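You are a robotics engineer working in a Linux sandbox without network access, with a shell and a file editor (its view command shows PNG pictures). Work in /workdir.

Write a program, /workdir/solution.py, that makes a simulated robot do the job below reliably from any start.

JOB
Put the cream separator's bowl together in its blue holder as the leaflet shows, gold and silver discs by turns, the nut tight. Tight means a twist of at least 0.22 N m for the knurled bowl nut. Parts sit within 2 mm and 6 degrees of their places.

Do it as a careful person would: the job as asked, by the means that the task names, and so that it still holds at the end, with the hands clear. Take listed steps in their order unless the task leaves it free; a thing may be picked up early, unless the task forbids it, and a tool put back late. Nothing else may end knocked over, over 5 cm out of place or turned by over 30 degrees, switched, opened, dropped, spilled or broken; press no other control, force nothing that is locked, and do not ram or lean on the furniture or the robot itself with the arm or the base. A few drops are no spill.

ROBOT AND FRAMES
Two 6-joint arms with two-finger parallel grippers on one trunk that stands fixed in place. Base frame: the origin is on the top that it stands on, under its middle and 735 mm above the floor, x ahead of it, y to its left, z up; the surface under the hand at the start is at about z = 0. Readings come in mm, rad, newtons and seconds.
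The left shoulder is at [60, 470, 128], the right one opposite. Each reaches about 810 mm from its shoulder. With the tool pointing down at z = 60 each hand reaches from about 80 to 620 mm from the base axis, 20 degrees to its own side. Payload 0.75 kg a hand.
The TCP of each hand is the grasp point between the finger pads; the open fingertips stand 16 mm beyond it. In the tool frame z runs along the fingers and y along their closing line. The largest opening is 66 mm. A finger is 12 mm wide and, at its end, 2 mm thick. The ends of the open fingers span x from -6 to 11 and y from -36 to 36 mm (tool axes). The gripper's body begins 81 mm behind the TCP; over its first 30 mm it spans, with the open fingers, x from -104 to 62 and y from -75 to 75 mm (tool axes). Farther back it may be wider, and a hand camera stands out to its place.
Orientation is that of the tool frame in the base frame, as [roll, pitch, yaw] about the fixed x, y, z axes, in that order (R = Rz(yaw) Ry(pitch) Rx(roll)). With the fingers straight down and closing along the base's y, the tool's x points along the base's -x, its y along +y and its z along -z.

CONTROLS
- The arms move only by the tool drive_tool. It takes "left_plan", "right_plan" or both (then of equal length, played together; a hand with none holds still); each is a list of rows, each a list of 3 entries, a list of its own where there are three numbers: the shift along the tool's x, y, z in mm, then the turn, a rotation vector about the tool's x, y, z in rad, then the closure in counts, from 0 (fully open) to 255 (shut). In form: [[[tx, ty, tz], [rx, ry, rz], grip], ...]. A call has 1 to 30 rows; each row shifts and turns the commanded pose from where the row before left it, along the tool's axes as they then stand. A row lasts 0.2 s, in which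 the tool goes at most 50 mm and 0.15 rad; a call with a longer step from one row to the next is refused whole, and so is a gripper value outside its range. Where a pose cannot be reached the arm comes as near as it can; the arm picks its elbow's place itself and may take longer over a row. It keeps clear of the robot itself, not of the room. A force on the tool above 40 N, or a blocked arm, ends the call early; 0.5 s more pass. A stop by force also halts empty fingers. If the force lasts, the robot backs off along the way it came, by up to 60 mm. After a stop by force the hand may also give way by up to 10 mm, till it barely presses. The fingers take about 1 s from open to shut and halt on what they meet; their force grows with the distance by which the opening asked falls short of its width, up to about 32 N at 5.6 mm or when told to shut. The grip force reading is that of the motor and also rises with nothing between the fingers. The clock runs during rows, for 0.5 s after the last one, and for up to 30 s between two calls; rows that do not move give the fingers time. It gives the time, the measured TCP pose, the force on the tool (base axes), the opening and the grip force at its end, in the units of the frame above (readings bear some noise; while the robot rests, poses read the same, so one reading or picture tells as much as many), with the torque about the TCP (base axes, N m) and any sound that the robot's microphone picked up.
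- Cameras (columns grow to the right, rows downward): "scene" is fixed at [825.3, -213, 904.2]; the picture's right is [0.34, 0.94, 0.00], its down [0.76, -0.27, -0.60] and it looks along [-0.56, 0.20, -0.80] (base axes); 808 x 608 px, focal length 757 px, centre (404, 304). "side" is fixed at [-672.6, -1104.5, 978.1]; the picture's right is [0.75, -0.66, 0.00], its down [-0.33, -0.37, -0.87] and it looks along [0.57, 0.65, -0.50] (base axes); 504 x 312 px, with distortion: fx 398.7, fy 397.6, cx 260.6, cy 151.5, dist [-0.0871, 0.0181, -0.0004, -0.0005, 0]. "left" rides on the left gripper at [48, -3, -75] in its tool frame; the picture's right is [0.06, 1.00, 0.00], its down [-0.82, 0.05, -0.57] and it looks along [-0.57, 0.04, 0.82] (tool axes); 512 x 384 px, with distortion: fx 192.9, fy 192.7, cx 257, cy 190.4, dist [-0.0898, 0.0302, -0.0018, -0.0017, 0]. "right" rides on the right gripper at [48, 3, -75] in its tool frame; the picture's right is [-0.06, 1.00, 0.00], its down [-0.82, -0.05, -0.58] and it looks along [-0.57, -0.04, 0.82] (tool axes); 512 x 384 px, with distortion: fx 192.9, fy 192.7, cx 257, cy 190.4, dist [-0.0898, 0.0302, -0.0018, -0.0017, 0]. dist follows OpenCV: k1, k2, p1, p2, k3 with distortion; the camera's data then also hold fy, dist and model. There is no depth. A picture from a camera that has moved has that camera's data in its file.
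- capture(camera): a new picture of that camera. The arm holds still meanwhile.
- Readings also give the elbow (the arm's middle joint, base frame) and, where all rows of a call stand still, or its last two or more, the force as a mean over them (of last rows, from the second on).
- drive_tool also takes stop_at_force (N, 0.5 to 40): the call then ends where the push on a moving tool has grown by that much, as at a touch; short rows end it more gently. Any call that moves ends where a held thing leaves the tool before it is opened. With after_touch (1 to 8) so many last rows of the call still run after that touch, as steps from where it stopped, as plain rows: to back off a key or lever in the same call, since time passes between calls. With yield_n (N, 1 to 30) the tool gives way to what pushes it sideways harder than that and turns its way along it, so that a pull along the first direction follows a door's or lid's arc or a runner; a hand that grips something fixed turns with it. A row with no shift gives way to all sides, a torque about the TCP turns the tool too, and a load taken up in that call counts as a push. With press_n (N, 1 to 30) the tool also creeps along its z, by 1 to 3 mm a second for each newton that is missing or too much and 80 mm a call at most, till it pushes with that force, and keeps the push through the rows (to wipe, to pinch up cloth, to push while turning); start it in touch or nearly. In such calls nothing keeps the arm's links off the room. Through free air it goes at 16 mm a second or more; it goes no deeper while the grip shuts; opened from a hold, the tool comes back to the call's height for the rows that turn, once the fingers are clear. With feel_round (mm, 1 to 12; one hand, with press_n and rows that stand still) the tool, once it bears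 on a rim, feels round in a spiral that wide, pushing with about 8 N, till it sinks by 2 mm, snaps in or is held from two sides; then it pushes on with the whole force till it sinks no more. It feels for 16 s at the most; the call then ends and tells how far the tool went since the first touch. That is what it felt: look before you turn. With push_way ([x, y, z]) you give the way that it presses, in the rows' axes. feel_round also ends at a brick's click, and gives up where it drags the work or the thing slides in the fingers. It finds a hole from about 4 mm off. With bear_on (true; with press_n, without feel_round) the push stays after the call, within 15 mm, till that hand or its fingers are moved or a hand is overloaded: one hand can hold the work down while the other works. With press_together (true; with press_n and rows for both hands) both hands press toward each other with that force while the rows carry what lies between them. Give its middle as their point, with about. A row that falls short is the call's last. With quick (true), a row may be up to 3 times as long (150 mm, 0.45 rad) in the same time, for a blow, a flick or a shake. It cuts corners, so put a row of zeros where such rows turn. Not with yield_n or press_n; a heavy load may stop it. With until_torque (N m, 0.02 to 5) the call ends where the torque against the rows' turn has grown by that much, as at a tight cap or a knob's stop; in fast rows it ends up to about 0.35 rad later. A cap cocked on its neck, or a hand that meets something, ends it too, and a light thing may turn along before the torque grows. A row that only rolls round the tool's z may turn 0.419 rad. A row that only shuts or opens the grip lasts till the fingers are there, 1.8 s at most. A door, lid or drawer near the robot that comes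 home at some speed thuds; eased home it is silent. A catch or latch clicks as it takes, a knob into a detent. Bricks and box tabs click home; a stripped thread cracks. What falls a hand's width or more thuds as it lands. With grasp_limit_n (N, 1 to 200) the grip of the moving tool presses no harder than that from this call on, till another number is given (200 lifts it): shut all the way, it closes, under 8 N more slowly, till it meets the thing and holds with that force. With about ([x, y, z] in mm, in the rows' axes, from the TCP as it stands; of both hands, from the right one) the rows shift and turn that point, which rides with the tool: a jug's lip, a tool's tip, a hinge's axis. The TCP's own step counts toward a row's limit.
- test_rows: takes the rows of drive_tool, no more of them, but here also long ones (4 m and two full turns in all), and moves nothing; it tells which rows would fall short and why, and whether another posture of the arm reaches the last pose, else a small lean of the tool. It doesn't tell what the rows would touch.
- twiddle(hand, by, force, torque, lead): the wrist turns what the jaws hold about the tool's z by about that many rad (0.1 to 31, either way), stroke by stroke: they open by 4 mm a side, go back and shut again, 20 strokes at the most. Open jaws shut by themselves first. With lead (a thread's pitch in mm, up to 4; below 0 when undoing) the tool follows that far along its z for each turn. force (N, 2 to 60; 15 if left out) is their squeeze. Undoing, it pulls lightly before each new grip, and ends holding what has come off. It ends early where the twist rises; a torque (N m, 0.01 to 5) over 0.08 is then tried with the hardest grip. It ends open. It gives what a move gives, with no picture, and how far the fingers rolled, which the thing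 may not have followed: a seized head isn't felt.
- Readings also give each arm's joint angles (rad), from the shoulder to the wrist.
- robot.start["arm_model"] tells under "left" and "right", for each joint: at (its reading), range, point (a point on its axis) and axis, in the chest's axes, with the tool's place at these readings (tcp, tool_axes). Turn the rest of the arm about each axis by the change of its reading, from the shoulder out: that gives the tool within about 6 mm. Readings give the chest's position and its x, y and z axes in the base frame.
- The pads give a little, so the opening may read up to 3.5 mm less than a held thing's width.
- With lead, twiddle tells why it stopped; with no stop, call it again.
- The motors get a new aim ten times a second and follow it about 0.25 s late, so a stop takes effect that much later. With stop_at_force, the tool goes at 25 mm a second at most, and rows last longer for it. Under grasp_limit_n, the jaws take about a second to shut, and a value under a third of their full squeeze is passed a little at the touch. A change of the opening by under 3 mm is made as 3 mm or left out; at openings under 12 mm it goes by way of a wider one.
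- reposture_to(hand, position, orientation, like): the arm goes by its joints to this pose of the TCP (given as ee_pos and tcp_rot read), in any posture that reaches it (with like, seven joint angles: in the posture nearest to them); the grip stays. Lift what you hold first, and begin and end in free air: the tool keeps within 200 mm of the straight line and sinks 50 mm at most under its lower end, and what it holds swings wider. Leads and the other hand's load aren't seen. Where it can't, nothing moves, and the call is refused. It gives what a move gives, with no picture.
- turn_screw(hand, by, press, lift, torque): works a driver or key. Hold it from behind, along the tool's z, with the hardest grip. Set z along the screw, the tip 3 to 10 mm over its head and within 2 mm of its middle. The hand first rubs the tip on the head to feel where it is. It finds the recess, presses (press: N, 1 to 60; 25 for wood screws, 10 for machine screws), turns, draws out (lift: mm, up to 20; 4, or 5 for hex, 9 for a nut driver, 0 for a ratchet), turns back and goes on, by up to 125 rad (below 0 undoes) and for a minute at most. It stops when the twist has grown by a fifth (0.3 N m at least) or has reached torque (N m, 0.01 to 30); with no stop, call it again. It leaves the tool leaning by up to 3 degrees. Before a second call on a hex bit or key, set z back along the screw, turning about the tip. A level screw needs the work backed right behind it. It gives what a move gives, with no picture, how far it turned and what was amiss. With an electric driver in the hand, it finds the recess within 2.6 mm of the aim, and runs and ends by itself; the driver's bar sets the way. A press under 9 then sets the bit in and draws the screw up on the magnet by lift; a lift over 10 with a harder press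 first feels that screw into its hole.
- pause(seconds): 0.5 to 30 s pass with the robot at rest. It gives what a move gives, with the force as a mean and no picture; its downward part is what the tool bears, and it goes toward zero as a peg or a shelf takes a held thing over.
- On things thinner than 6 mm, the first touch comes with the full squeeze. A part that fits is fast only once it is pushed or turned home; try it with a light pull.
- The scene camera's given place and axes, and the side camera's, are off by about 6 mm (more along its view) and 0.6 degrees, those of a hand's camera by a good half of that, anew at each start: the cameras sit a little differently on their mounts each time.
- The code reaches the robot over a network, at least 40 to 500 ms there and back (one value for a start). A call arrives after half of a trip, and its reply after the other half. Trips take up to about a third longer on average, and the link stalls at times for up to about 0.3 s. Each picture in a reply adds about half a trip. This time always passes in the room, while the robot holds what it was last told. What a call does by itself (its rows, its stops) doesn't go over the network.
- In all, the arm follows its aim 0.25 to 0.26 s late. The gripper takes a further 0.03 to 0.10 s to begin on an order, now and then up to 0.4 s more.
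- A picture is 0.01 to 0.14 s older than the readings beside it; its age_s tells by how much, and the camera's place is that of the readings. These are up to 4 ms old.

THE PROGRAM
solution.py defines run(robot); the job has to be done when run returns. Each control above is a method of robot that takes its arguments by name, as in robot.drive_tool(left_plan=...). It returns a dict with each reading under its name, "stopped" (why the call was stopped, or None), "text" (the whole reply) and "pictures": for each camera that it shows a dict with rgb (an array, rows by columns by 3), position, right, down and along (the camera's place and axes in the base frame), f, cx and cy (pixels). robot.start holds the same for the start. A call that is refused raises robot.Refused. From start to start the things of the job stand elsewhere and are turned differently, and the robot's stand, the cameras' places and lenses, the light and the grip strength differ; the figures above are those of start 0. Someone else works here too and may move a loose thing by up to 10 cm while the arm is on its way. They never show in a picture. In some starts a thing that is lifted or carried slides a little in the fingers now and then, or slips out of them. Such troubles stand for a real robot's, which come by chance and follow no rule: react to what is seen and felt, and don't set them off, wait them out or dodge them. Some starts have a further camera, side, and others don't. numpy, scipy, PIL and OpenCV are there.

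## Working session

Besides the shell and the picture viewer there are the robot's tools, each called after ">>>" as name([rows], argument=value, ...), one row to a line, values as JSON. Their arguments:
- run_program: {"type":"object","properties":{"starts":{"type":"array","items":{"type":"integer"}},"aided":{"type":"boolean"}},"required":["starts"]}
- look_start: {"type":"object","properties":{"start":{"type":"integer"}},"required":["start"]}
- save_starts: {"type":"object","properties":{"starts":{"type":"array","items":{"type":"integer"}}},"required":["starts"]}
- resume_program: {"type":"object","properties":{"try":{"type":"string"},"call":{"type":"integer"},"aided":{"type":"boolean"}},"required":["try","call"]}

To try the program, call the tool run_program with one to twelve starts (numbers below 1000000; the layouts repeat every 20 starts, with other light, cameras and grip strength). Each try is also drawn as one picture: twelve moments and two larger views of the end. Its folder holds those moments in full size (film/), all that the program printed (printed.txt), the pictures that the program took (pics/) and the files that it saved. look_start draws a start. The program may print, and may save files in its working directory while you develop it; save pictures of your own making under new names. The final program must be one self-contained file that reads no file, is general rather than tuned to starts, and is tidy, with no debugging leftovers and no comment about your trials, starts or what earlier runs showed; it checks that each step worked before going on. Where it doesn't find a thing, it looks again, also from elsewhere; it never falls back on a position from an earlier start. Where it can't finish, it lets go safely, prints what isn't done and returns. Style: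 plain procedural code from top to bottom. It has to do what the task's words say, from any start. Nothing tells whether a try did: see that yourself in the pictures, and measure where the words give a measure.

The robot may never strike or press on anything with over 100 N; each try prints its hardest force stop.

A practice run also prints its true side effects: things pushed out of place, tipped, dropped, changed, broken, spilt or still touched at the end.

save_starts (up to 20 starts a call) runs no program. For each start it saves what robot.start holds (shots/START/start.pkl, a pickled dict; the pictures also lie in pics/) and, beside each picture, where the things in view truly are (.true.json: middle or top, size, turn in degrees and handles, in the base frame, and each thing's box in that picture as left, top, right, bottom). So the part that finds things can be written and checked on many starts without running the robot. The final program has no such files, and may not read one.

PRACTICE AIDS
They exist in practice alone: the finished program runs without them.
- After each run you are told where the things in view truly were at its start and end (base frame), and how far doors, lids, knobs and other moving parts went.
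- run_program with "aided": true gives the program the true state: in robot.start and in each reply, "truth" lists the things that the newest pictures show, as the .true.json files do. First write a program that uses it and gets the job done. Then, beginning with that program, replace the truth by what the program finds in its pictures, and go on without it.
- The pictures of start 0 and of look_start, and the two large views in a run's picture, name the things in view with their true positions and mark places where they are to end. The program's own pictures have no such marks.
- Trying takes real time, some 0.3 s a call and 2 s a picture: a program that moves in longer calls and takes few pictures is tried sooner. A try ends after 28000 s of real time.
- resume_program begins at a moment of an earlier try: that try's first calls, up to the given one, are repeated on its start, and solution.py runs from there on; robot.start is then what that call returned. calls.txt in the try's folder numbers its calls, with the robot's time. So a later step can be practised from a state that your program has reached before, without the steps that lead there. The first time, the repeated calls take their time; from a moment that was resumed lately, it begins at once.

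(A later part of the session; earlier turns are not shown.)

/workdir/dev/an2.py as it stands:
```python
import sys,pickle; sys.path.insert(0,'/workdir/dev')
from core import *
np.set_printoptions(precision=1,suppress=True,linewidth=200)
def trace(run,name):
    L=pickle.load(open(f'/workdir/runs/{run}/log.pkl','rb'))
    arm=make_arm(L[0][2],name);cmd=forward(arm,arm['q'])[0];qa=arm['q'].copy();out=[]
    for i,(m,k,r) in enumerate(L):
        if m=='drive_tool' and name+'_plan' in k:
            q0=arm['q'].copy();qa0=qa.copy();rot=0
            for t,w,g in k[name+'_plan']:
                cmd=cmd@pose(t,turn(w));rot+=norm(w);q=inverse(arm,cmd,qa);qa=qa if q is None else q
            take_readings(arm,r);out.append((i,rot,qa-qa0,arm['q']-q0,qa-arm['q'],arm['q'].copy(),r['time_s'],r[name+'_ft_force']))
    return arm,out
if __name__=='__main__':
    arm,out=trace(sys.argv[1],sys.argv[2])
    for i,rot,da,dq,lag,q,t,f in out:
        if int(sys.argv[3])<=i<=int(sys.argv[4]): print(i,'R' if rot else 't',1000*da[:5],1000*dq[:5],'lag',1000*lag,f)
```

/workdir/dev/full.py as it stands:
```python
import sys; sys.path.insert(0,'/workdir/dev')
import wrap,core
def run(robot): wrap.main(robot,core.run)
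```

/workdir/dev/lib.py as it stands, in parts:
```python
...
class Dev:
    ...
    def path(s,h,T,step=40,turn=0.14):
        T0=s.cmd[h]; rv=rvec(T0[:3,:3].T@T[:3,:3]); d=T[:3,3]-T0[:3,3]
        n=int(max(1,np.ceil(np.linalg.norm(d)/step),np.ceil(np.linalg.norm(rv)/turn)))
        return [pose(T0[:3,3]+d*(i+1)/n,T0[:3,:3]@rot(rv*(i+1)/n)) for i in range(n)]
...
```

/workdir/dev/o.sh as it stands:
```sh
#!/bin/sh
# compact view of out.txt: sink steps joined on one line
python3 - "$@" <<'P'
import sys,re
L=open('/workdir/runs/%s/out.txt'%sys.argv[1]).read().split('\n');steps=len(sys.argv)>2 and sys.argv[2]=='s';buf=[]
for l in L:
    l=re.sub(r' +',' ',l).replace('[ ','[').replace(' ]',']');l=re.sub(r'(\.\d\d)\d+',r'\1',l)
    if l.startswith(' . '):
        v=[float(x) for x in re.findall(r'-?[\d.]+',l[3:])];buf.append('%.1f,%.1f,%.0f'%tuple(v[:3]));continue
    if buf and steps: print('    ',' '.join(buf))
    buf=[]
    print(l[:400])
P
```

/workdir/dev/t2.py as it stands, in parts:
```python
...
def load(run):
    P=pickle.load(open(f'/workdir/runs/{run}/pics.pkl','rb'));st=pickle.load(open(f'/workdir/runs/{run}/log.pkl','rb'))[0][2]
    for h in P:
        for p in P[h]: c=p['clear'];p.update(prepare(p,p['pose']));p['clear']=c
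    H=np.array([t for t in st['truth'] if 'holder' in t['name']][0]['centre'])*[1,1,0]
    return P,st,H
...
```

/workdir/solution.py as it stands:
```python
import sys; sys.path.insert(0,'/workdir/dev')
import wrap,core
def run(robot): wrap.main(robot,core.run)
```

>>> resume_program(try="016_start0", call=668, aided=true)

```text
start 0: the program ran to its end; ended at 1323 s after 168 calls; force stops 0; side effects: none; picture: runs/022_start0/film.png
truly, at the start (base frame, mm): bowl spindle middle [464.0, -147.0, 64.0], turned 66.0 degrees; sealing ring middle [415.0, -260.0, 22.0], turned -90.0 degrees; milk distributor middle [353.0, -391.0, 39.0], turned -34.0 degrees; pipped disc middle [340.0, 270.0, 32.0], turned -90.0 degrees; plain disc middle [250.0, 185.0, 32.0], turned -90.0 degrees; pipped disc middle [250.0, 355.0, 32.0], turned -90.0 degrees; plain disc middle [340.0, 185.0, 32.0], turned -90.0 degrees; pipped disc middle [430.0, 270.0, 32.0], turned -90.0 degrees; plain disc middle [340.0, 355.0, 32.0], turned -90.0 degrees; pipped disc middle [430.0, 185.0, 32.0], turned -90.0 degrees; plain disc middle [250.0, 270.0, 32.0], turned -90.0 degrees; necked top disc middle [430.0, 355.0, 39.0], turned -90.0 degrees; bowl hood middle [261.0, -390.0, 46.0], turned 38.0 degrees; knurled bowl nut middle [285.0, -295.0, 18.0], turned -90.0 degrees; separator bowl holder middle [335.0, 15.0, 24.0], turned -90.0 degrees; separator parts board middle [345.0, 15.0, 20.0], turned -90.0 degrees
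truly, at the end (base frame, mm): bowl spindle middle [335.0, 15.0, 83.0], turned 88.0 degrees; sealing ring middle [335.0, 15.0, 49.0], turned -125.0 degrees; milk distributor middle [335.0, 15.0, 83.0], turned 13.0 degrees; pipped disc middle [335.0, 14.0, 73.0], turned -115.0 degrees; plain disc middle [335.0, 15.0, 77.0], turned -98.0 degrees; pipped disc middle [335.0, 16.0, 91.0], turned -115.0 degrees; plain disc middle [335.0, 14.0, 68.0], turned -112.0 degrees; pipped disc middle [335.0, 15.0, 82.0], turned -129.0 degrees; plain disc middle [335.0, 15.0, 95.0], turned -130.0 degrees; pipped disc middle [335.0, 16.0, 64.0], turned -117.0 degrees; plain disc middle [335.0, 16.0, 86.0], turned -105.0 degrees; necked top disc middle [335.0, 15.0, 107.0], turned -138.0 degrees; bowl hood middle [335.0, 16.0, 89.0], turned 70.0 degrees; knurled bowl nut middle [335.0, 15.0, 135.0], turned -64.0 degrees; separator parts board middle [345.0, 15.0, 20.0], turned -90.0 degrees; separator bowl holder middle [335.0, 15.0, 24.0], turned -90.0 degrees
None calls 169 cpu 5
```

```bash
cd /workdir; sh dev/o.sh 022_start0 | grep -v shake | cut -c1-220
```

```text
===== 13 nut # 0
pick nut right 0.58 0.0 [-50.52 -310.35 9.34] 0.0
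 at [-0.6 0.36 0.49]
pick nut left -2.55 0.0 [-113.07 -17.34 9.16] 0.0
 at [-1.4 -0.01 1.18]
hold nut 0.80 [0.12 -0.03 1. -0.02 -0.06 0.] 33.3
 down 118 [-2.98 -0.31 0.71] 0.02
 down 110 [0.58 0.42 0.22] 0.02
 down 103.5 [0.22 0.75 -4.75] 0.00
sits True nut [0.39 -0.72 -0.41] 0.03 0.87
 TRUE #62 bowspi(0,0) 28-137 t0 searin(0,0) 47-52 t0 bowhoo(0,1) 52-127 t0 mildis(0,0) 53-113 t0 pipdis(1,0) 58-70 t0 pladis(1,-1) 62-74 t0 pipdis(1,-1) 67-79 t0 pladis(0,0) 71-83 t0 pipdis(0,0) 76-88 t0 pladis(0,0) 80-9
===== 14 tighten # 62
nut [0.03 -0.81 8.89] [-0.42 -0.58 0.58] 32.8 0.06
nut [-0.03 -0.4 7.21] [-0.13 0.44 0.95] 32.1 0.07
nut [-0.13 -0.46 5.77] [-0.09 -0.36 -1.7] 32.5 0.08
nut [-0.26 -0.3 4.38] [0.04 -0.33 2.58] 32.8 0.06
nut [0.04 -0.31 2.75] [0.98 1.61 1.33] 33.0 0.09
nut [-0.05 -0.64 1.84] [0.03 0.43 -1.18] 33.1 0.07
#145 STOPPED stopped in row 28 (left hand): the torque grew by the amount asked; the commanded pose is now the measured one
nut [0.22 -0.58 0.72] [0.18 -0.01 -1.] 32.5 0.08
twists [0. -0.03 0.28 0.32 0.32 0.35 0.41] 32.1
sits True nut [-0.29 -0.51 0.34] 0.0 0.90
 TRUE #167 bowspi(0,0) 28-137 t0 searin(0,0) 47-52 t0 bowhoo(0,1) 52-126 t0 mildis(0,0) 53-113 t0 pipdis(0,1) 58-70 t0 pladis(0,-1) 62-74 t0 pipdis(0,-1) 67-79 t0 pladis(0,0) 71-83 t0 pipdis(0,0) 76-88 t0 pladis(0,1) 80-
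TIGHT 0.38
```

```bash
cd /workdir; cp dev/full.py solution.py
```

```text
(no output)
```

>>> run_program(starts=[1,2,3,4,5,6,7,10,13,19], aided=true)

```text
start 1: the simulator could not run this start; take another

start 2: the simulator could not run this start; take another

start 3: the program ran to its end; ended at 238 s after 117 calls; force stops 0; side effects: none; picture: runs/023_start3/film.png
truly, at the start (base frame, mm): bowl spindle middle [459.0, -94.0, 64.0], turned -40.0 degrees; sealing ring middle [415.0, -310.0, 22.0], turned -90.0 degrees; milk distributor middle [307.0, -433.0, 39.0], turned 68.0 degrees; pipped disc middle [340.0, 220.0, 32.0], turned -90.0 degrees; plain disc middle [250.0, 135.0, 32.0], turned -90.0 degrees; pipped disc middle [250.0, 305.0, 32.0], turned -90.0 degrees; plain disc middle [340.0, 135.0, 32.0], turned -90.0 degrees; pipped disc middle [430.0, 220.0, 32.0], turned -90.0 degrees; plain disc middle [340.0, 305.0, 32.0], turned -90.0 degrees; pipped disc middle [430.0, 135.0, 32.0], turned -90.0 degrees; plain disc middle [250.0, 220.0, 32.0], turned -90.0 degrees; necked top disc middle [430.0, 305.0, 39.0], turned -90.0 degrees; bowl hood middle [222.0, -207.0, 46.0], turned -67.0 degrees; knurled bowl nut middle [292.0, -302.0, 18.0], turned 45.0 degrees; separator bowl holder middle [335.0, -35.0, 24.0], turned -90.0 degrees; separator parts board middle [345.0, -35.0, 20.0], turned -90.0 degrees
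truly, at the end (base frame, mm): bowl spindle middle [334.0, -36.0, 83.0], turned 0.0 degrees; sealing ring middle [229.0, -113.0, 12.0], turned -32.0 degrees; milk distributor middle [307.0, -433.0, 39.0], turned 68.0 degrees; pipped disc middle [340.0, 220.0, 32.0], turned -90.0 degrees; plain disc middle [250.0, 135.0, 32.0], turned -90.0 degrees; pipped disc middle [250.0, 305.0, 32.0], turned -90.0 degrees; plain disc middle [340.0, 135.0, 32.0], turned -90.0 degrees; pipped disc middle [430.0, 220.0, 32.0], turned -90.0 degrees; plain disc middle [340.0, 305.0, 32.0], turned -90.0 degrees; pipped disc middle [430.0, 135.0, 32.0], turned -90.0 degrees; plain disc middle [250.0, 220.0, 32.0], turned -90.0 degrees; necked top disc middle [430.0, 305.0, 39.0], turned -90.0 degrees; bowl hood middle [222.0, -207.0, 46.0], turned -67.0 degrees; knurled bowl nut middle [292.0, -302.0, 18.0], turned 45.0 degrees; separator bowl holder middle [335.0, -35.0, 24.0], turned -90.0 degrees; separator parts board middle [345.0, -35.0, 20.0], turned -90.0 degrees
None calls 118 cpu 98

start 4: the program did not end by itself; ended at 58 s after 42 calls; force stops 0; side effects: none; picture: runs/023_start4/film.png
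truly, at the start (base frame, mm): bowl spindle middle [327.0, -188.0, 64.0], turned -75.0 degrees; sealing ring middle [415.0, -260.0, 22.0], turned -90.0 degrees; milk distributor middle [489.0, -384.0, 39.0], turned -140.0 degrees; pipped disc middle [340.0, 270.0, 32.0], turned -90.0 degrees; plain disc middle [250.0, 185.0, 32.0], turned -90.0 degrees; pipped disc middle [250.0, 355.0, 32.0], turned -90.0 degrees; plain disc middle [340.0, 185.0, 32.0], turned -90.0 degrees; pipped disc middle [430.0, 270.0, 32.0], turned -90.0 degrees; plain disc middle [340.0, 355.0, 32.0], turned -90.0 degrees; pipped disc middle [430.0, 185.0, 32.0], turned -90.0 degrees; plain disc middle [250.0, 270.0, 32.0], turned -90.0 degrees; necked top disc middle [430.0, 355.0, 39.0], turned -90.0 degrees; bowl hood middle [198.0, -115.0, 46.0], turned -165.0 degrees; knurled bowl nut middle [285.0, -295.0, 18.0], turned -90.0 degrees; separator bowl holder middle [335.0, 15.0, 24.0], turned -90.0 degrees; separator parts board middle [345.0, 15.0, 20.0], turned -90.0 degrees
truly, at the end (base frame, mm): bowl spindle middle [327.0, -188.0, 64.0], turned -75.0 degrees; sealing ring middle [415.0, -260.0, 22.0], turned -90.0 degrees; milk distributor middle [489.0, -384.0, 39.0], turned -140.0 degrees; pipped disc middle [340.0, 270.0, 32.0], turned -90.0 degrees; plain disc middle [250.0, 185.0, 32.0], turned -90.0 degrees; pipped disc middle [250.0, 355.0, 32.0], turned -90.0 degrees; plain disc middle [340.0, 185.0, 32.0], turned -90.0 degrees; pipped disc middle [430.0, 270.0, 32.0], turned -90.0 degrees; plain disc middle [340.0, 355.0, 32.0], turned -90.0 degrees; pipped disc middle [430.0, 185.0, 32.0], turned -90.0 degrees; plain disc middle [250.0, 270.0, 32.0], turned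 -90.0 degrees; necked top disc middle [430.0, 355.0, 39.0], turned -90.0 degrees; bowl hood middle [198.0, -115.0, 46.0], turned -165.0 degrees; knurled bowl nut middle [285.0, -295.0, 18.0], turned -90.0 degrees; separator bowl holder middle [335.0, 15.0, 24.0], turned -90.0 degrees; separator parts board middle [345.0, 15.0, 20.0], turned -90.0 degrees

start 5: the program ran to its end; ended at 1790 s after 792 calls; force stops 0; side effects: none; picture: runs/023_start5/film.png
truly, at the start (base frame, mm): bowl spindle middle [461.0, -156.0, 64.0], turned 102.0 degrees; sealing ring middle [415.0, -360.0, 22.0], turned -90.0 degrees; milk distributor middle [455.0, -437.0, 39.0], turned 125.0 degrees; pipped disc middle [340.0, 170.0, 32.0], turned -90.0 degrees; plain disc middle [250.0, 85.0, 32.0], turned -90.0 degrees; pipped disc middle [250.0, 255.0, 32.0], turned -90.0 degrees; plain disc middle [340.0, 85.0, 32.0], turned -90.0 degrees; pipped disc middle [430.0, 170.0, 32.0], turned -90.0 degrees; plain disc middle [340.0, 255.0, 32.0], turned -90.0 degrees; pipped disc middle [430.0, 85.0, 32.0], turned -90.0 degrees; plain disc middle [250.0, 170.0, 32.0], turned -90.0 degrees; necked top disc middle [430.0, 255.0, 39.0], turned -90.0 degrees; bowl hood middle [293.0, -238.0, 46.0], turned -56.0 degrees; knurled bowl nut middle [272.0, -420.0, 18.0], turned -143.0 degrees; separator bowl holder middle [335.0, -85.0, 24.0], turned -90.0 degrees; separator parts board middle [345.0, -85.0, 20.0], turned -90.0 degrees
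truly, at the end (base frame, mm): bowl spindle middle [335.0, -85.0, 83.0], turned 88.0 degrees; sealing ring middle [335.0, -85.0, 49.0], turned -131.0 degrees; pipped disc middle [335.0, -85.0, 73.0], turned -81.0 degrees; plain disc middle [335.0, -85.0, 77.0], turned -106.0 degrees; pipped disc middle [335.0, -85.0, 91.0], turned -143.0 degrees; plain disc middle [335.0, -86.0, 68.0], turned -110.0 degrees; pipped disc middle [335.0, -85.0, 82.0], turned -87.0 degrees; plain disc middle [335.0, -85.0, 86.0], turned -54.0 degrees; necked top disc middle [335.0, -85.0, 107.0], turned -157.0 degrees; bowl hood middle [335.0, -86.0, 89.0], turned -50.0 degrees; knurled bowl nut middle [335.0, -85.0, 135.0], turned 138.0 degrees; separator bowl holder middle [335.0, -85.0, 24.0], turned -90.0 degrees; separator parts board middle [345.0, -85.0, 20.0], turned -90.0 degrees
None calls 793 cpu 154

start 6: the program ran to its end; ended at 1605 s after 842 calls; force stops 1, the hardest at 46 N; side effects: none; picture: runs/023_start6/film.png
truly, at the start (base frame, mm): bowl spindle middle [452.0, -60.0, 64.0], turned 40.0 degrees; sealing ring middle [415.0, -260.0, 22.0], turned -90.0 degrees; milk distributor middle [510.0, -370.0, 36.0], turned -65.0 degrees; pipped disc middle [340.0, 270.0, 32.0], turned -90.0 degrees; plain disc middle [250.0, 185.0, 32.0], turned -90.0 degrees; pipped disc middle [250.0, 355.0, 32.0], turned -90.0 degrees; plain disc middle [340.0, 185.0, 32.0], turned -90.0 degrees; pipped disc middle [430.0, 270.0, 32.0], turned -90.0 degrees; plain disc middle [340.0, 355.0, 32.0], turned -90.0 degrees; pipped disc middle [430.0, 185.0, 32.0], turned -90.0 degrees; plain disc middle [250.0, 270.0, 32.0], turned -90.0 degrees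; necked top disc middle [430.0, 355.0, 39.0], turned -90.0 degrees; bowl hood middle [276.0, -241.0, 46.0], turned 12.0 degrees; knurled bowl nut middle [302.0, -327.0, 18.0], turned -46.0 degrees; separator bowl holder middle [335.0, 15.0, 24.0], turned -90.0 degrees; separator parts board middle [345.0, 15.0, 20.0], turned -90.0 degrees
truly, at the end (base frame, mm): bowl spindle middle [335.0, 15.0, 83.0], turned 88.0 degrees; sealing ring middle [335.0, 14.0, 49.0], turned -125.0 degrees; milk distributor middle [335.0, 15.0, 83.0], turned -41.0 degrees; pipped disc middle [335.0, 15.0, 73.0], turned -119.0 degrees; pipped disc middle [335.0, 15.0, 91.0], turned -116.0 degrees; plain disc middle [335.0, 15.0, 68.0], turned -106.0 degrees; pipped disc middle [335.0, 15.0, 82.0], turned -115.0 degrees; plain disc middle [335.0, 15.0, 95.0], turned -129.0 degrees; pipped disc middle [335.0, 15.0, 64.0], turned -116.0 degrees; plain disc middle [335.0, 15.0, 86.0], turned -105.0 degrees; necked top disc middle [335.0, 15.0, 107.0], turned -132.0 degrees; bowl hood middle [335.0, 16.0, 89.0], turned 27.0 degrees; knurled bowl nut middle [335.0, 15.0, 135.0], turned -82.0 degrees; separator parts board middle [345.0, 15.0, 20.0], turned -90.0 degrees; separator bowl holder middle [335.0, 15.0, 24.0], turned -90.0 degrees
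None calls 843 cpu 115

start 7: the program did not end by itself; ended at 58 s after 42 calls; force stops 0; side effects: none; picture: runs/023_start7/film.png
truly, at the start (base frame, mm): bowl spindle middle [415.0, -255.0, 64.0], turned -90.0 degrees; sealing ring middle [415.0, -360.0, 22.0], turned -90.0 degrees; milk distributor middle [317.0, -309.0, 39.0], turned 143.0 degrees; pipped disc middle [340.0, 170.0, 32.0], turned -90.0 degrees; plain disc middle [250.0, 85.0, 32.0], turned -90.0 degrees; pipped disc middle [250.0, 255.0, 32.0], turned -90.0 degrees; plain disc middle [340.0, 85.0, 32.0], turned -90.0 degrees; pipped disc middle [430.0, 170.0, 32.0], turned -90.0 degrees; plain disc middle [340.0, 255.0, 32.0], turned -90.0 degrees; pipped disc middle [430.0, 85.0, 32.0], turned -90.0 degrees; plain disc middle [250.0, 170.0, 32.0], turned -90.0 degrees; necked top disc middle [430.0, 255.0, 39.0], turned -90.0 degrees; bowl hood middle [175.0, -241.0, 43.0], turned -26.0 degrees; knurled bowl nut middle [289.0, -430.0, 18.0], turned -64.0 degrees; separator bowl holder middle [335.0, -85.0, 24.0], turned -90.0 degrees; separator parts board middle [345.0, -85.0, 20.0], turned -90.0 degrees
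truly, at the end (base frame, mm): bowl spindle middle [415.0, -255.0, 64.0], turned -90.0 degrees; sealing ring middle [415.0, -360.0, 22.0], turned -90.0 degrees; milk distributor middle [317.0, -309.0, 39.0], turned 143.0 degrees; pipped disc middle [340.0, 170.0, 32.0], turned -90.0 degrees; plain disc middle [250.0, 85.0, 32.0], turned -90.0 degrees; pipped disc middle [250.0, 255.0, 32.0], turned -90.0 degrees; plain disc middle [340.0, 85.0, 32.0], turned -90.0 degrees; pipped disc middle [430.0, 170.0, 32.0], turned -90.0 degrees; plain disc middle [340.0, 255.0, 32.0], turned -90.0 degrees; pipped disc middle [430.0, 85.0, 32.0], turned -90.0 degrees; plain disc middle [250.0, 170.0, 32.0], turned -90.0 degrees; necked top disc middle [430.0, 255.0, 39.0], turned -90.0 degrees; bowl hood middle [175.0, -241.0, 43.0], turned -26.0 degrees; knurled bowl nut middle [289.0, -430.0, 18.0], turned -64.0 degrees; separator bowl holder middle [335.0, -85.0, 24.0], turned -90.0 degrees; separator parts board middle [345.0, -85.0, 20.0], turned -90.0 degrees

start 10: the simulator could not run this start; take another

start 13: the program ran to its end; ended at 17 s after 11 calls; force stops 0; side effects: none; picture: runs/023_start13/film.png
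truly, at the start (base frame, mm): bowl spindle middle [458.0, -145.0, 64.0], turned 28.0 degrees; sealing ring middle [415.0, -360.0, 22.0], turned -90.0 degrees; milk distributor middle [472.0, -543.0, 35.0], turned 39.0 degrees; pipped disc middle [340.0, 170.0, 32.0], turned -90.0 degrees; plain disc middle [250.0, 85.0, 32.0], turned -90.0 degrees; pipped disc middle [250.0, 255.0, 32.0], turned -90.0 degrees; plain disc middle [340.0, 85.0, 32.0], turned -90.0 degrees; pipped disc middle [430.0, 170.0, 32.0], turned -90.0 degrees; plain disc middle [340.0, 255.0, 32.0], turned -90.0 degrees; pipped disc middle [430.0, 85.0, 32.0], turned -90.0 degrees; plain disc middle [250.0, 170.0, 32.0], turned -90.0 degrees; necked top disc middle [430.0, 255.0, 39.0], turned -90.0 degrees; bowl hood middle [180.0, -226.0, 44.0], turned 148.0 degrees; knurled bowl nut middle [271.0, -351.0, 18.0], turned -153.0 degrees; separator bowl holder middle [335.0, -85.0, 24.0], turned -90.0 degrees; separator parts board middle [345.0, -85.0, 20.0], turned -90.0 degrees
truly, at the end (base frame, mm): bowl spindle middle [458.0, -145.0, 64.0], turned 28.0 degrees; sealing ring middle [415.0, -360.0, 22.0], turned -90.0 degrees; milk distributor middle [472.0, -543.0, 35.0], turned 39.0 degrees; pipped disc middle [340.0, 170.0, 32.0], turned -90.0 degrees; plain disc middle [250.0, 85.0, 32.0], turned -90.0 degrees; pipped disc middle [250.0, 255.0, 32.0], turned -90.0 degrees; plain disc middle [340.0, 85.0, 32.0], turned -90.0 degrees; pipped disc middle [430.0, 170.0, 32.0], turned -90.0 degrees; plain disc middle [340.0, 255.0, 32.0], turned -90.0 degrees; pipped disc middle [430.0, 85.0, 32.0], turned -90.0 degrees; plain disc middle [250.0, 170.0, 32.0], turned -90.0 degrees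; necked top disc middle [430.0, 255.0, 39.0], turned -90.0 degrees; bowl hood middle [180.0, -226.0, 44.0], turned 148.0 degrees; knurled bowl nut middle [271.0, -351.0, 18.0], turned -153.0 degrees; separator bowl holder middle [335.0, -85.0, 24.0], turned -90.0 degrees; separator parts board middle [345.0, -85.0, 20.0], turned -90.0 degrees
None calls 12 cpu 1

start 19: the simulator could not run this start; take another
```

```bash
cd /workdir; free -m; cat /sys/fs/cgroup/memory.max /sys/fs/cgroup/memory.peak /sys/fs/cgroup/memory.events 2>/dev/null; ls runs | tail -12; for s in 4 7 13 3; do echo "--- $s"; cat runs/023_start$s/printed.txt | tail -5; sh dev/o.sh 023_start$s | grep -v shake | cut -c1-200 | tail -32; done
```

```text
               total        used        free      shared  buff/cache   available
Mem:            3984         343        3676          13         176        3641
Swap:              0           0           0
021_start0
022_start0
023_start1
023_start10
023_start13
023_start19
023_start2
023_start3
023_start4
023_start5
023_start6
023_start7
--- 4

--- 7

--- 13
None calls 12 cpu 1
Stopped: the holder was not found by the right camera. Not done: set the spindle on, set the ring on, set the distributor on, set the gold disc on, set the silver disc on, set the gold disc on, set th

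--- 3
None calls 118 cpu 98
[('spindle', [124.0, -59.0, 9.0], 0.77), ('distributor', [-28.0, -398.0, 9.0], 0.56)] 14
===== 0 spindle # 42
pick spindle right 0.78 0.16 [124.12 -58.79 8.42] 0.00
 at [0.42 0.59 0.1]
foot 0.09 0.87
foot 0.08 0.79
 down 20 [-0.04 1.64 5.27] 0.01
 down 12 [-0.35 -0.64 0.84] 0.00
 down 3 [-0.12 -0.07 0.33] 0.00
 down 0.5 [-0.01 0.27 0.82] 0.00
sits True spindle [-0.4 -0.38 -0.32] 0.0 0.83
 TRUE #90 bowspi(-1,-1) 28-137 t0
===== 1 ring # 90
pick ring right 1.57 0.08 [80.18 -275.37 18.96] 0.0
 at [1. 0.06 0.51]
hold ring 0.72 [-0.72 -1.07 2.9 -0.06 -0.06 0.01] 29.0
hold ring 0.74 [12.36 0.77 10.11 0.05 -0.78 -0.02] 29.0
Trying again: the right hand cannot reach its goal.
Trying again: the right hand has no way to its goal.
Trying again: the right hand has no way to its goal.
Trying again: the right hand has no way to its goal.
Trying again: the right hand has no way to its goal.
Trying again: the right hand has no way to its goal.
Stopped: the ring could not be set on. Not done: set the ring on, set the distributor on, set the gold disc on, set the silver disc on, set the gold disc on, set the silver disc on, set the gold disc 
```

```bash
cd /workdir; for s in 5 6; do echo "--- $s"; sh dev/o.sh 023_start$s | grep -v -e shake -e '^ at' -e '^ down' -e TRUE | cut -c1-160 | tr '\n' '|' | sed 's/=====/\n/g'; done
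```

```text
--- 5
[('spindle', [126.0, -71.0, 9.0], 0.73), ('hood', [-42.0, -153.0, 9.0], 0.72)] 14|
 0 spindle # 42|Trying again: the spindle is not where it was.|pick spindle right 0.78 0.16 [103.76 10.09 8.69] 0.00|foot -0.54 0.89|foot -0.54 0.82|sits True spindle [-0.09 -0.2 -0.39] 0.0 0.88|
 1 ring # 100|pick ring right 1.57 0.0 [80.1 -275.35 19.12] 0.0|hold ring 0.81 [0.05 -0.5 3.6 -0.02 -0.1 -0.] 28.9|hold ring 0.78 [-0.39 1.07 1.38 0.05 -0.02 -0.01] 28.9|hold ring 0.8 [0.88 -0.79 -1.79 -0.04 -0.01 0.] 59.4|sits True ring [-0.02 -0.33 1.71] 0.0 0.69|
 2 distributor # 141|pick distributor right 0.0 0.0 [120.12 -351.89 9.37] 0.0|hold distributor 0.72 [0.16 -0.09 0.13 -0. -0. -0.] 18.9|hold distributor 0.67 [0. -0.11 0.04 -0. 0. -0.] 18.9|hold distributor 0.67 [-0.05 -0.14 0. -0. 0. -0.] 18.9|sits True distributor [0.18 -1.11 0.1] 0.0 0.67|
 3 gold disc # 187|pick gold disc left -1.76 0.48 [94.97 170.16 25.88] 0.0|hold gold disc 0.65 [0.73 0.39 -0.69 0.03 0.08 -0.02] 47.9|hold gold disc 0.88 [-1.63 -0.01 1.83 -0. 0.03 0.] 47.9|sits True gold disc [-1.12 0.47 -0.39] 0.0 0.93|
 4 silver disc # 241|pick silver disc right 1.17 0.4 [5.18 170.07 25.75] 0.0|hold silver disc 0.90 [-2.04 0.31 0.72 -0.01 0.16 0.01] 46.4|sits True silver disc [0.86 0.9 -0.19] 0.0 0.79|
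 5 gold disc # 281|pick gold disc left -1.37 0.48 [5.58 254.88 25.69] 0.0|sits True gold disc [0.34 -1.22 -0.32] 0.0 0.90|
 6 silver disc # 329|pick silver disc right 1.17 0.24 [-85.17 169.96 26.16] 0.0|sits True silver disc [-0.59 -1.29 0.3] 0.0 0.82|
 7 gold disc # 370|pick gold disc left -1.17 0.48 [95.27 255.23 25.71] 0.0|sits True gold disc [-0.27 0.9 -0.22] 0.0 0.92|
 8 silver disc # 414|pick silver disc left -1.76 0.48 [-84.73 255.16 26.09] 0.0|hold silver disc 0.88 [-0.62 0.13 0.78 0.01 0.03 -0.01] 47.9|sits True silver disc [-0.37 0.99 -0.15] 0.0 0.83|
 9 gold disc # 457|pick gold disc left -0.19 0.48 [-84.78 339.99 25.99] 0.0|sits True gold disc [-0.35 -0. -0.14] 0.0 0.90|
 10 silver disc # 498|pick silver disc left 0.0 0.48 [4.91 340.12 26.32] 0.0|sits True silver disc [0.22 1.34 -0.12] 0.0 0.75|
 11 top disc # 539|pick top disc left 0.0 0.56 [94.93 339.94 25.94] 0.0|sits True top disc [-0.04 1.23 -0.25] 0.0 0.96|
 12 hood # 576|pick hood right 0.78 0.0 [-42.12 -152.71 8.88] 0.0|hold hood 0.67 [0.51 -0.03 -0.27 -0. -0.01 0.] 39.8|sits True hood [-0.09 -1.35 0.07] 0.00 0.87|
 13 nut # 620|Trying again: the nut is not where it was.|pick nut right 0.19 0.0 [-63.41 -334.88 9.76] 0.0|sits True nut [-0.14 -0.22 -0.4] 0.01 0.92|
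 14 tighten # 688|nut [0.41 -0.13 9.27] [0.28 0.17 0.89] 32.9 0.09|nut [0.53 0.28 7.52] [0.62 0.84 0.44] 33.1 0.1|nut [0.7 0.18 6.35] [0.38 0.31 0.76] 33.1 0.07|nut [0.72 0.39 4.76] [0.72 1.05 0.61] 33.1 0.11|nut [0.71 0.36 3.51] [-0.24 -0.2 1.32] 33.0 0.06|nut [1.01 0.37 2.42] [0.5 0.22 -1.36] 32.4 0.07|#770 STOPPED stopped in row 28 (right hand): the torque grew by the amount asked; the commanded pose is now the measured one|nut [1.39 0.89 0.94] [0.26 -0.33 0.1] 33.1 0.08|twists [0. 0.13 0.01 0.17 0.29 0.34 0.37] 21.9|sits True nut [0.48 0.13 -0.05] 0.0 0.84|The bowl is together, and its nut has taken 0.35 N m.||--- 6
[('distributor', [165.0, -385.0, 7.0], 0.68)] 14|
 0 spindle # 42|pick spindle right 0.78 0.32 [117.19 -74.76 8.57] 0.00|foot -0.07 0.80|foot -0.07 0.84|sits True spindle [0.44 0.74 -0.17] 0.0 0.86|
 1 ring # 89|pick ring right 1.57 0.24 [80.06 -275.26 18.9] 0.0|hold ring 0.80 [-1.35 -0.61 3.44 -0.02 -0.06 0.01] 29.6|hold ring 0.72 [0.04 0.02 0.01 -0. -0. -0.] 29.6|hold ring 0.74 [0.57 0.53 -1.47 0.02 0.02 -0.01] 59.3|sits True ring [0.27 -0.94 1.4] 0.0 0.69|
 2 distributor # 135|pick distributor right 0.58 0.4 [165.47 -385.23 7.09] 0.30|sits True distributor [-0.86 -1.19 -0.25] 0.0 0.87|
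 3 gold disc # 186|pick gold disc left -0.58 0.16 [95.02 170.28 25.89] 0.0|sits True gold disc [-0.65 1.53 0.35] 0.0 0.87|
 4 silver disc # 233|pick silver disc left -0.78 0.16 [4.99 170.32 26.26] 0.0|sits True silver disc [0. 0.53 0.21] 0.0 0.78|
 5 gold disc # 287|pick gold disc left -0.58 0.16 [5.09 255.21 25.9] 0.0|sits True gold disc [-0.39 1.02 0.07] 0.0 0.84|
 6 silver disc # 333|pick silver disc left -0.98 0.16 [-85.13 170.25 26.39] 0.0|sits True silver disc [-0.32 1.62 0.24] 0.0 0.79|
 7 gold disc # 376|pick gold disc left -0.58 0.08 [95.12 255.1 25.8] 0.0|sits True gold disc [-0.63 1.05 0.19] 0.0 0.86|
 8 silver disc # 422|pick silver disc left -0.78 0.16 [-85.24 255.55 26.31] 0.0|sits True silver disc [-1.13 0.49 0.16] 0.0 0.72|
 9 gold disc # 465|pick gold disc left -0.58 0.16 [-85. 340.04 25.1] 0.0|hold gold disc 0.89 [-1.4 -0.01 0.59 0.01 0.11 -0.] 49.0|sits True gold disc [-0.36 -0.97 -0.49] 0.0 0.90|
 10 silver disc # 504|pick silver disc left -0.39 0.16 [4.83 340.19 26.38] 0.0|sits True silver disc [-0.78 1.62 0.28] 0.0 0.69|
 11 top disc # 544|pick top disc left -0.39 0.16 [95.08 340.14 26.19] 0.0|sits True top disc [-1.12 1.15 0.47] 0.0 0.88|
 12 hood # 583|pick hood right 0.78 0.32 [-59.04 -255.81 9.28] 0.0|sits True hood [-0.68 -0.04 -0.06] 0.0 0.82|
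 13 nut # 622|pick nut right 0.58 0.0 [-33.38 -342.3 9.76] 0.0|#636 STOPPED stopped in row 3 (right hand): the force on the tool passed its limit at 46 N (the readings are from after the stop); the commanded pose is now the|Trying again: the right hand was stopped.|pick nut right 0.58 0.0 [-33.28 -342.34 9.63] 0.0|pick nut left -1.37 0.0 [-116.45 -14.46 9.26] 0.0|sits True nut [-0.32 -0.96 -0.73] 0.05 0.85|
 14 tighten # 696|nut [-0.36 -0.93 8.66] [-0.3 0.35 2.51] 30.8 0.08|#707 STOPPED stopped in row 29 (left hand): the torque grew by the amount asked; the commanded pose is now the measured one|nut [0.2 -1.19 7.49] [-0.88 0.06 1.64] 32.3 0.07|nut [-0.34 -0.75 5.76] [-0.32 0.78 5.11] 39.5 0.06|Trying again: the fingers missed the nut.|nut [-0.21 -0.8 5.83] [-1.26 0.39 0.84] 32.3 0.08|nut [-0.28 -0.76 4.39] [-0.1 0.13 2.22] 32.3 0.09|nut [-0.16 -1.05 3.1] [-0.39 -2.02 6.03] 39.5 0.08|Trying again: the fingers missed the nut.|nut [-0.47 -0.58 3.31] [-0.72 1.19 3.83] 32.7 0.08|nut [-0.23 -1.03 1.76] [-0.63 0.2 0.72] 33.1 0.1|#787 STOPPED stopped in row 29 (left hand): the torque grew by the amount asked; the commanded pose is now the measured one|nut [-0.14 -0.53 0.16] [-0.76 0.82 2.72] 33.1 0.1|twists [0. 0.26 0.18 0.14 -0.05] 28.7|nut [-0.1 -1.01 0.2] [-0.74 -1.17 0.71] 33.1 0.07|#815 STOPPED stopped in row 3 (left hand): the torque grew by the amount asked; the commanded pose is now the measured one|nut [-0.17 -0.97 0.38] [-0.79 -0.28 9.47] 39.5 0.07|Trying again: the fingers missed the nut.|nut [-0.21 -0.89 0.11] [-1.19 0.04 1.16] 32.7 0.08|twists [0. 0.01 0.35 0.34] 29.2|sits True nut [-0.31 -0.94 0.65] 0.0 0.90|The bowl is together, and its nut has taken 0.34 N m.||
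```

```bash
cd /workdir; for s in 1 2 3 4 5 6 7 10 13 19; do echo $s $(ls -l --time-style=+%H:%M:%S runs/023_start$s | awk 'NR>1{print $6, $7}' | sort | sed -n '1p;$p' | tr '\n' ' ') $(ls runs/023_start$s/pics 2>/dev/null | wc -l); done; ls runs/023_start1; ls -l --time-style=+%H:%M:%S runs/023_start5/cell*.pkl runs/016_start0/cell{0,13}.pkl| awk '{print $6,$7}' | sort | tr '\n' ' '; dmesg 2>/dev/null | tail -5; du -sh runs; df -h /workdir | tail -1
```

```text
1 07:55:29 solution.py 07:58:41 pics 48
2 07:55:30 solution.py 07:58:42 pics 48
3 00:00:00 calls.txt 08:10:25 film 80
4 00:00:00 calls.txt 07:58:47 film 48
5 00:00:00 calls.txt 09:15:49 film 308
6 00:00:00 calls.txt 09:09:11 film 290
7 00:00:00 calls.txt 07:59:05 film 48
10 07:55:30 printed.txt 07:58:41 pics 48
13 00:00:00 calls.txt 07:55:35 film 18
19 07:55:10 solution.py 07:58:41 pics 48
out.txt
pics
printed.txt
solution.py
02:22:11 runs/016_start0/cell0.pkl 02:46:39 runs/016_start0/cell13.pkl 08:06:49 runs/023_start5/cell0.pkl 08:09:16 runs/023_start5/cell1.pkl 08:11:12 runs/023_start5/cell2.pkl 08:14:16 runs/023_start5/cell3.pkl 08:17:49 runs/023_start5/cell4.pkl 08:20:44 runs/023_start5/cell5.pkl 08:23:39 runs/023_start5/cell6.pkl 08:26:27 runs/023_start5/cell7.pkl 08:29:38 runs/023_start5/cell8.pkl 08:33:13 runs/023_start5/cell9.pkl 08:37:11 runs/023_start5/cell10.pkl 08:40:36 runs/023_start5/cell11.pkl 08:43:49 runs/023_start5/cell12.pkl 08:47:04 runs/023_start5/cell13.pkl 08:54:28 runs/023_start5/cell14.pkl 887M	runs
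/dev/vda        252G  2.7G   79G   4% /
```

```bash
cd /workdir; sh dev/o.sh 023_start6 s | sed -n '/===== 13/,$p' | grep -v TRUE | cut -c1-200 | head -60; python3 dev/an2.py 023_start6 right 628 640
```

```text
===== 13 nut # 622
pick nut right 0.58 0.0 [-33.38 -342.3 9.76] 0.0
     1.1,1.2,-18 -0.1,0.6,-14 -0.6,0.1,-10 -0.7,-0.8,-6 -0.9,0.6,-3 -0.8,0.6,-2 -0.8,0.6,-2 -0.8,0.6,-2 -0.7,0.5,-2
#636 STOPPED stopped in row 3 (right hand): the force on the tool passed its limit at 46 N (the readings are from after the stop); the commanded pose is now the measured one
Trying again: the right hand was stopped.
pick nut right 0.58 0.0 [-33.28 -342.34 9.63] 0.0
     -0.8,-0.3,-16 0.9,-0.2,-12 0.3,0.2,-7 -1.3,0.6,-4 -1.1,0.5,-3 -1.0,0.5,-3 -1.0,0.4,-3 -0.9,0.4,-3
 at [-0.86 0.36 -2.57]
 shake [-1.7 3.2 -2.8] [7.2 24.66 21.93] 32.3
     1.1,0.1,-21 1.4,0.6,-17 1.2,0.4,-13 1.5,0.6,-9 1.3,0.3,-6 1.8,0.8,-2 1.7,0.8,-1
 shake [-1.5 -1.4 -0.6] [-2.38 4.46 3.13] 66.1
pick nut left -1.37 0.0 [-116.45 -14.46 9.26] 0.0
     0.2,-2.0,-15 -0.4,-0.8,-12 0.1,0.4,-8 -0.5,2.4,-6 -0.3,2.2,-4 -0.0,1.5,-0
 at [-0.04 1.47 -0.41]
 shake [-1.5 3. -0.51] [2.25 7.65 6.28] 32.3
     -4.1,0.8,-4 -1.3,0.1,8
 down 118 [-1.31 0.07 8.31] 0.01
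 down 110 [0.1 0.47 0.2] 0.01
     -1.0,-0.3,-5 -1.0,-0.2,-5 -0.8,-0.4,-4 -0.8,-0.2,-4 -0.8,-0.2,-4 -0.8,-0.2,-4 -0.9,-0.1,-4
 down 103.5 [-0.88 -0.12 -4.16] 0.00
 shake [0.2 -0.6 1.41] [4.62 6.94 22.71] 66.1
sits True nut [-0.32 -0.96 -0.73] 0.05 0.85
===== 14 tighten # 696
     -1.9,1.6,-5 -0.6,0.3,-1 -0.5,0.5,-1 0.4,-0.1,0
 shake [0.7 -0.4 -2.2] [3.94 -11.45 9.05] 30.8
nut [-0.36 -0.93 8.66] [-0.3 0.35 2.51] 30.8 0.08
#707 STOPPED stopped in row 29 (left hand): the torque grew by the amount asked; the commanded pose is now the measured one
 shake [-0.3 -0.5 -0.2] [0. 0. 0.] 65.7
     -2.7,0.8,-18 -2.1,0.3,-8 -1.3,-0.8,-0
 shake [-0.4 -0.9 -1.7] [4.86 -16.22 4.17] 32.3
nut [0.2 -1.19 7.49] [-0.88 0.06 1.64] 32.3 0.07
 shake [-0.1 -0.7 -3.1] [-0.02 -3.54 -6.82] 66.1
     -1.4,0.8,-13 -0.3,0.2,-5 0.1,0.7,-2 -0.1,0.3,1
 shake [0.2 -0.5 -3.8] [4.26 -17.94 19.43] 39.5
nut [-0.34 -0.75 5.76] [-0.32 0.78 5.11] 39.5 0.06
Trying again: the fingers missed the nut.
 shake [-1.1 1.3 -0.5] [0.85 -2.6 -7.] 65.7
     -1.2,0.2,-18 0.5,0.8,-10 0.3,1.1,-6 -0.3,0.4,0
 shake [1. 0. -0.4] [-3.7 -7.74 4.72] 32.3
nut [-0.21 -0.8 5.83] [-1.26 0.39 0.84] 32.3 0.08
 shake [-0.8 0.01 -0.1] [-0.31 -0.76 -2.73] 66.1
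     -2.5,0.6,-15 -1.4,-0.1,-4 0.3,0.1,1
 shake [0.4 -0. -1.2] [3.68 -13.27 10.84] 32.3
nut [-0.28 -0.76 4.39] [-0.1 0.13 2.22] 32.3 0.09
 shake [-0.5 -0.2 0.2] [1.25 -1.13 -5.83] 66.1
     -0.4,1.2,-13 -0.3,0.1,-6 -0.4,-0.3,-1 -0.5,-0.2,-1 -0.5,-0.3,1
 shake [-0.1 1.7 -4.7] [-2.01 -6.82 -8.77] 39.5
nut [-0.16 -1.05 3.1] [-0.39 -2.02 6.03] 39.5 0.08
Trying again: the fingers missed the nut.
 shake [-0.3 -0.2 0.3] [1.22 1. -7.] 65.7
     -2.3,0.2,-14 -1.5,-0.3,-8 -0.8,-0.4,-1 -1.1,-0.1,-1 -0.2,-0.0,3
 shake [0.5 -1.2 -1.2] [3.85 -7.83 -9.88] 32.7
nut [-0.47 -0.58 3.31] [-0.72 1.19 3.83] 32.7 0.08
 shake [-1.7 0.6 0.3] [-0.1 -3.21 -5.53] 66.1
     0.7,2.3,-14 -0.2,0.6,-4 -0.0,0.2,1
 shake [0.6 0. -0.2] [-3.99 -9.4 6.93] 33.1
nut [-0.23 -1.03 1.76] [-0.63 0.2 0.72] 33.1 0.1
#787 STOPPED stopped in row 29 (left hand): the torque grew by the amount asked; the commanded pose is now the measured one
 shake [-0. -0. -0.] [0. 0. 0.] 66.1
     -2.3,0.8,-15 -1.8,-0.2,-5 -1.2,0.0,-1 0.0,-0.3,-0
628 t [  0.6  12.3   2.1   0.5 -14.5] [ -0.5  13.7   1.7   0.7 -15.4] lag [  9.6  10.    7.3 -18.6  -3.4  19.6] [-0.8, -0.8, 2.5]
629 t [  0.4   9.8   5.2   0.5 -15. ] [  0.2   9.8   2.2   0.6 -12. ] lag [  9.8  10.   10.3 -18.7  -6.4  18.9] [0.2, -0.2, 3.0]
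630 t [  0.1   8.9   6.4   0.5 -15.3] [  3.1   9.8   7.2  -1.2 -21.2] lag [  6.8   9.1   9.5 -17.   -0.5  17.3] [1.6, -0.4, 3.3]
631 t [-13.6   8.1   7.3  -0.3 -14.9] [-4.5  7.7  4.4 -0.1 -9.7] lag [ -2.4   9.5  12.4 -17.2  -5.7  14.3] [0.9, 1.9, 3.1]
632 t [ 14.    5.3   4.9   1.2 -10.7] [-1.3 -0.8  2.   2.9 -2.9] lag [ 13.   15.6  15.4 -18.8 -13.5  29.4] [0.3, -1.8, 14.6]
633 t [ 1.6  5.3  3.8  0.4 -9.2] [ 1.1 -3.1  3.6 -1.8 -5.9] lag [ 13.5  23.9  15.6 -16.6 -16.8  27.5] [-1.0, -4.1, 18.6]
634 t [ 1.5  5.4  3.9  0.5 -9.4] [-0.   0.2  0.1  0.  -0.4] lag [ 15.   29.   19.4 -16.2 -25.8  28.4] [-2.0, -6.1, 26.6]
635 t [ 1.5  5.2  3.7  0.4 -9. ] [ 0.1 -0.9  1.1  0.2 -1.2] lag [ 16.4  35.1  22.1 -15.9 -33.6  28.4] [-3.4, -8.3, 32.7]
636 t [ 1.3  5.5  3.5  0.4 -9. ] [ 0.3 -1.5  1.3  0.8 -5.7] lag [ 17.4  42.   24.3 -16.2 -36.9  31.6] [2.9, 0.6, 1.5]
638 R [ 15.4 -88.3 -55.9  -5.6 164.5] [  7.7 -97.4 -59.8  -5.4 168.8] lag [ 25.1  51.1  28.2 -16.4 -41.1  31.2] [0.9, 0.1, 3.2]
640 R [-16.4  52.9  35.   -3.4 -89.5] [ -2.4  61.   28.7  -5.9 -84.3] lag [ 11.1  43.   34.5 -13.9 -46.3  29.6] [0.3, 1.3, 2.5]
```

```bash
cd /workdir; cat > dev/tm.py <<'P'
import sys,os,glob,pickle
sys.path.insert(0,'/workdir/dev')
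for run in sys.argv[1:]:
    L=pickle.load(open(f'/workdir/runs/{run}/log.pkl','rb'))
    ks=sorted(int(f.split('cell')[-1][:-4]) for f in glob.glob(f'/workdir/runs/{run}/cell[0-9]*.pkl'))
    pts=[(pickle.load(open(f'/workdir/runs/{run}/cell{k}.pkl','rb'))[1],os.path.getmtime(f'/workdir/runs/{run}/cell{k}.pkl'),k) for k in ks]
    pts=[(0,os.path.getmtime(f'/workdir/runs/{run}/solution.py'),-1)]+pts+[(len(L)-1,os.path.getmtime(f'/workdir/runs/{run}/log.pkl'),99)]
    def T(n):
        while 'time_s' not in L[n][2]: n-=1
        return L[n][2]['time_s']
    print(run,' '.join('%d:%ds/%ds/%dc/%dp'%(a[2],b[1]-a[1],T(b[0])-T(a[0]),b[0]-a[0],sum(l[0]=='capture' for l in L[a[0]:b[0]])) for a,b in zip(pts,pts[1:])))
P
python3 dev/tm.py 016_start0 022_start0 023_start5 023_start6 023_start3; nproc; ps aux --sort=-%cpu | head -5
```

```text
016_start0 -1:94s/56s/42c/19p 0:114s/107s/53c/12p 1:78s/65s/44c/8p 2:139s/84s/57c/10p 3:137s/84s/57c/10p 4:91s/63s/47c/8p 5:91s/64s/47c/8p 6:88s/66s/48c/8p 7:94s/59s/42c/8p 8:98s/61s/44c/8p 9:150s/64s/46c/8p 10:104s/60s/44c/8p 11:118s/69s/46c/10p 12:161s/76s/51c/10p 13:0s/0s/0c/0p
022_start0 -1:1886s/0s/0c/0p 13:430s/106s/62c/10p 14:959s/232s/106c/9p
023_start5 -1:659s/82s/42c/19p 0:147s/125s/58c/16p 1:115s/88s/41c/7p 2:184s/93s/46c/7p 3:212s/115s/54c/7p 4:175s/87s/40c/7p 5:175s/103s/48c/7p 6:167s/89s/41c/7p 7:191s/97s/44c/7p 8:215s/93s/43c/7p 9:237s/88s/41c/7p 10:205s/87s/41c/7p 11:192s/82s/37c/7p 12:195s/89s/44c/7p 13:443s/153s/68c/22p 14:1240s/311s/104c/9p
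023_start6 -1:655s/69s/42c/19p 0:104s/88s/47c/11p 1:118s/87s/46c/7p 2:159s/91s/51c/7p 3:150s/85s/47c/7p 4:205s/93s/54c/7p 5:116s/80s/46c/7p 6:108s/76s/43c/7p 7:154s/79s/46c/7p 8:153s/75s/43c/7p 9:131s/70s/39c/7p 10:140s/73s/40c/7p 11:122s/69s/39c/7p 12:222s/72s/39c/7p 13:576s/147s/74c/13p 14:1243s/344s/146c/14p
023_start3 -1:672s/72s/42c/19p 0:114s/98s/48c/11p 1:100s/67s/27c/6p
2
USER       PID %CPU %MEM    VSZ   RSS TTY      STAT START   TIME COMMAND
root         1  0.2  0.3  65508 13380 ?        S<Ll  2026   2:04 /process_api --firecracker-init --addr 0.0.0.0:2024 --max-ws-buffer-size 32768 --block-local-connections --log-vsock-port 5002 --control-vsock-port 5001 --listen-vsock-port 2024 --tcp-readiness-only --auth-required
root     17713  0.2  0.0      0     0 ?        I    08:06   0:11 [kdamond.0]
root        51  0.1  0.0      0     0 ?        S     2026   1:20 [kswapd0]
```

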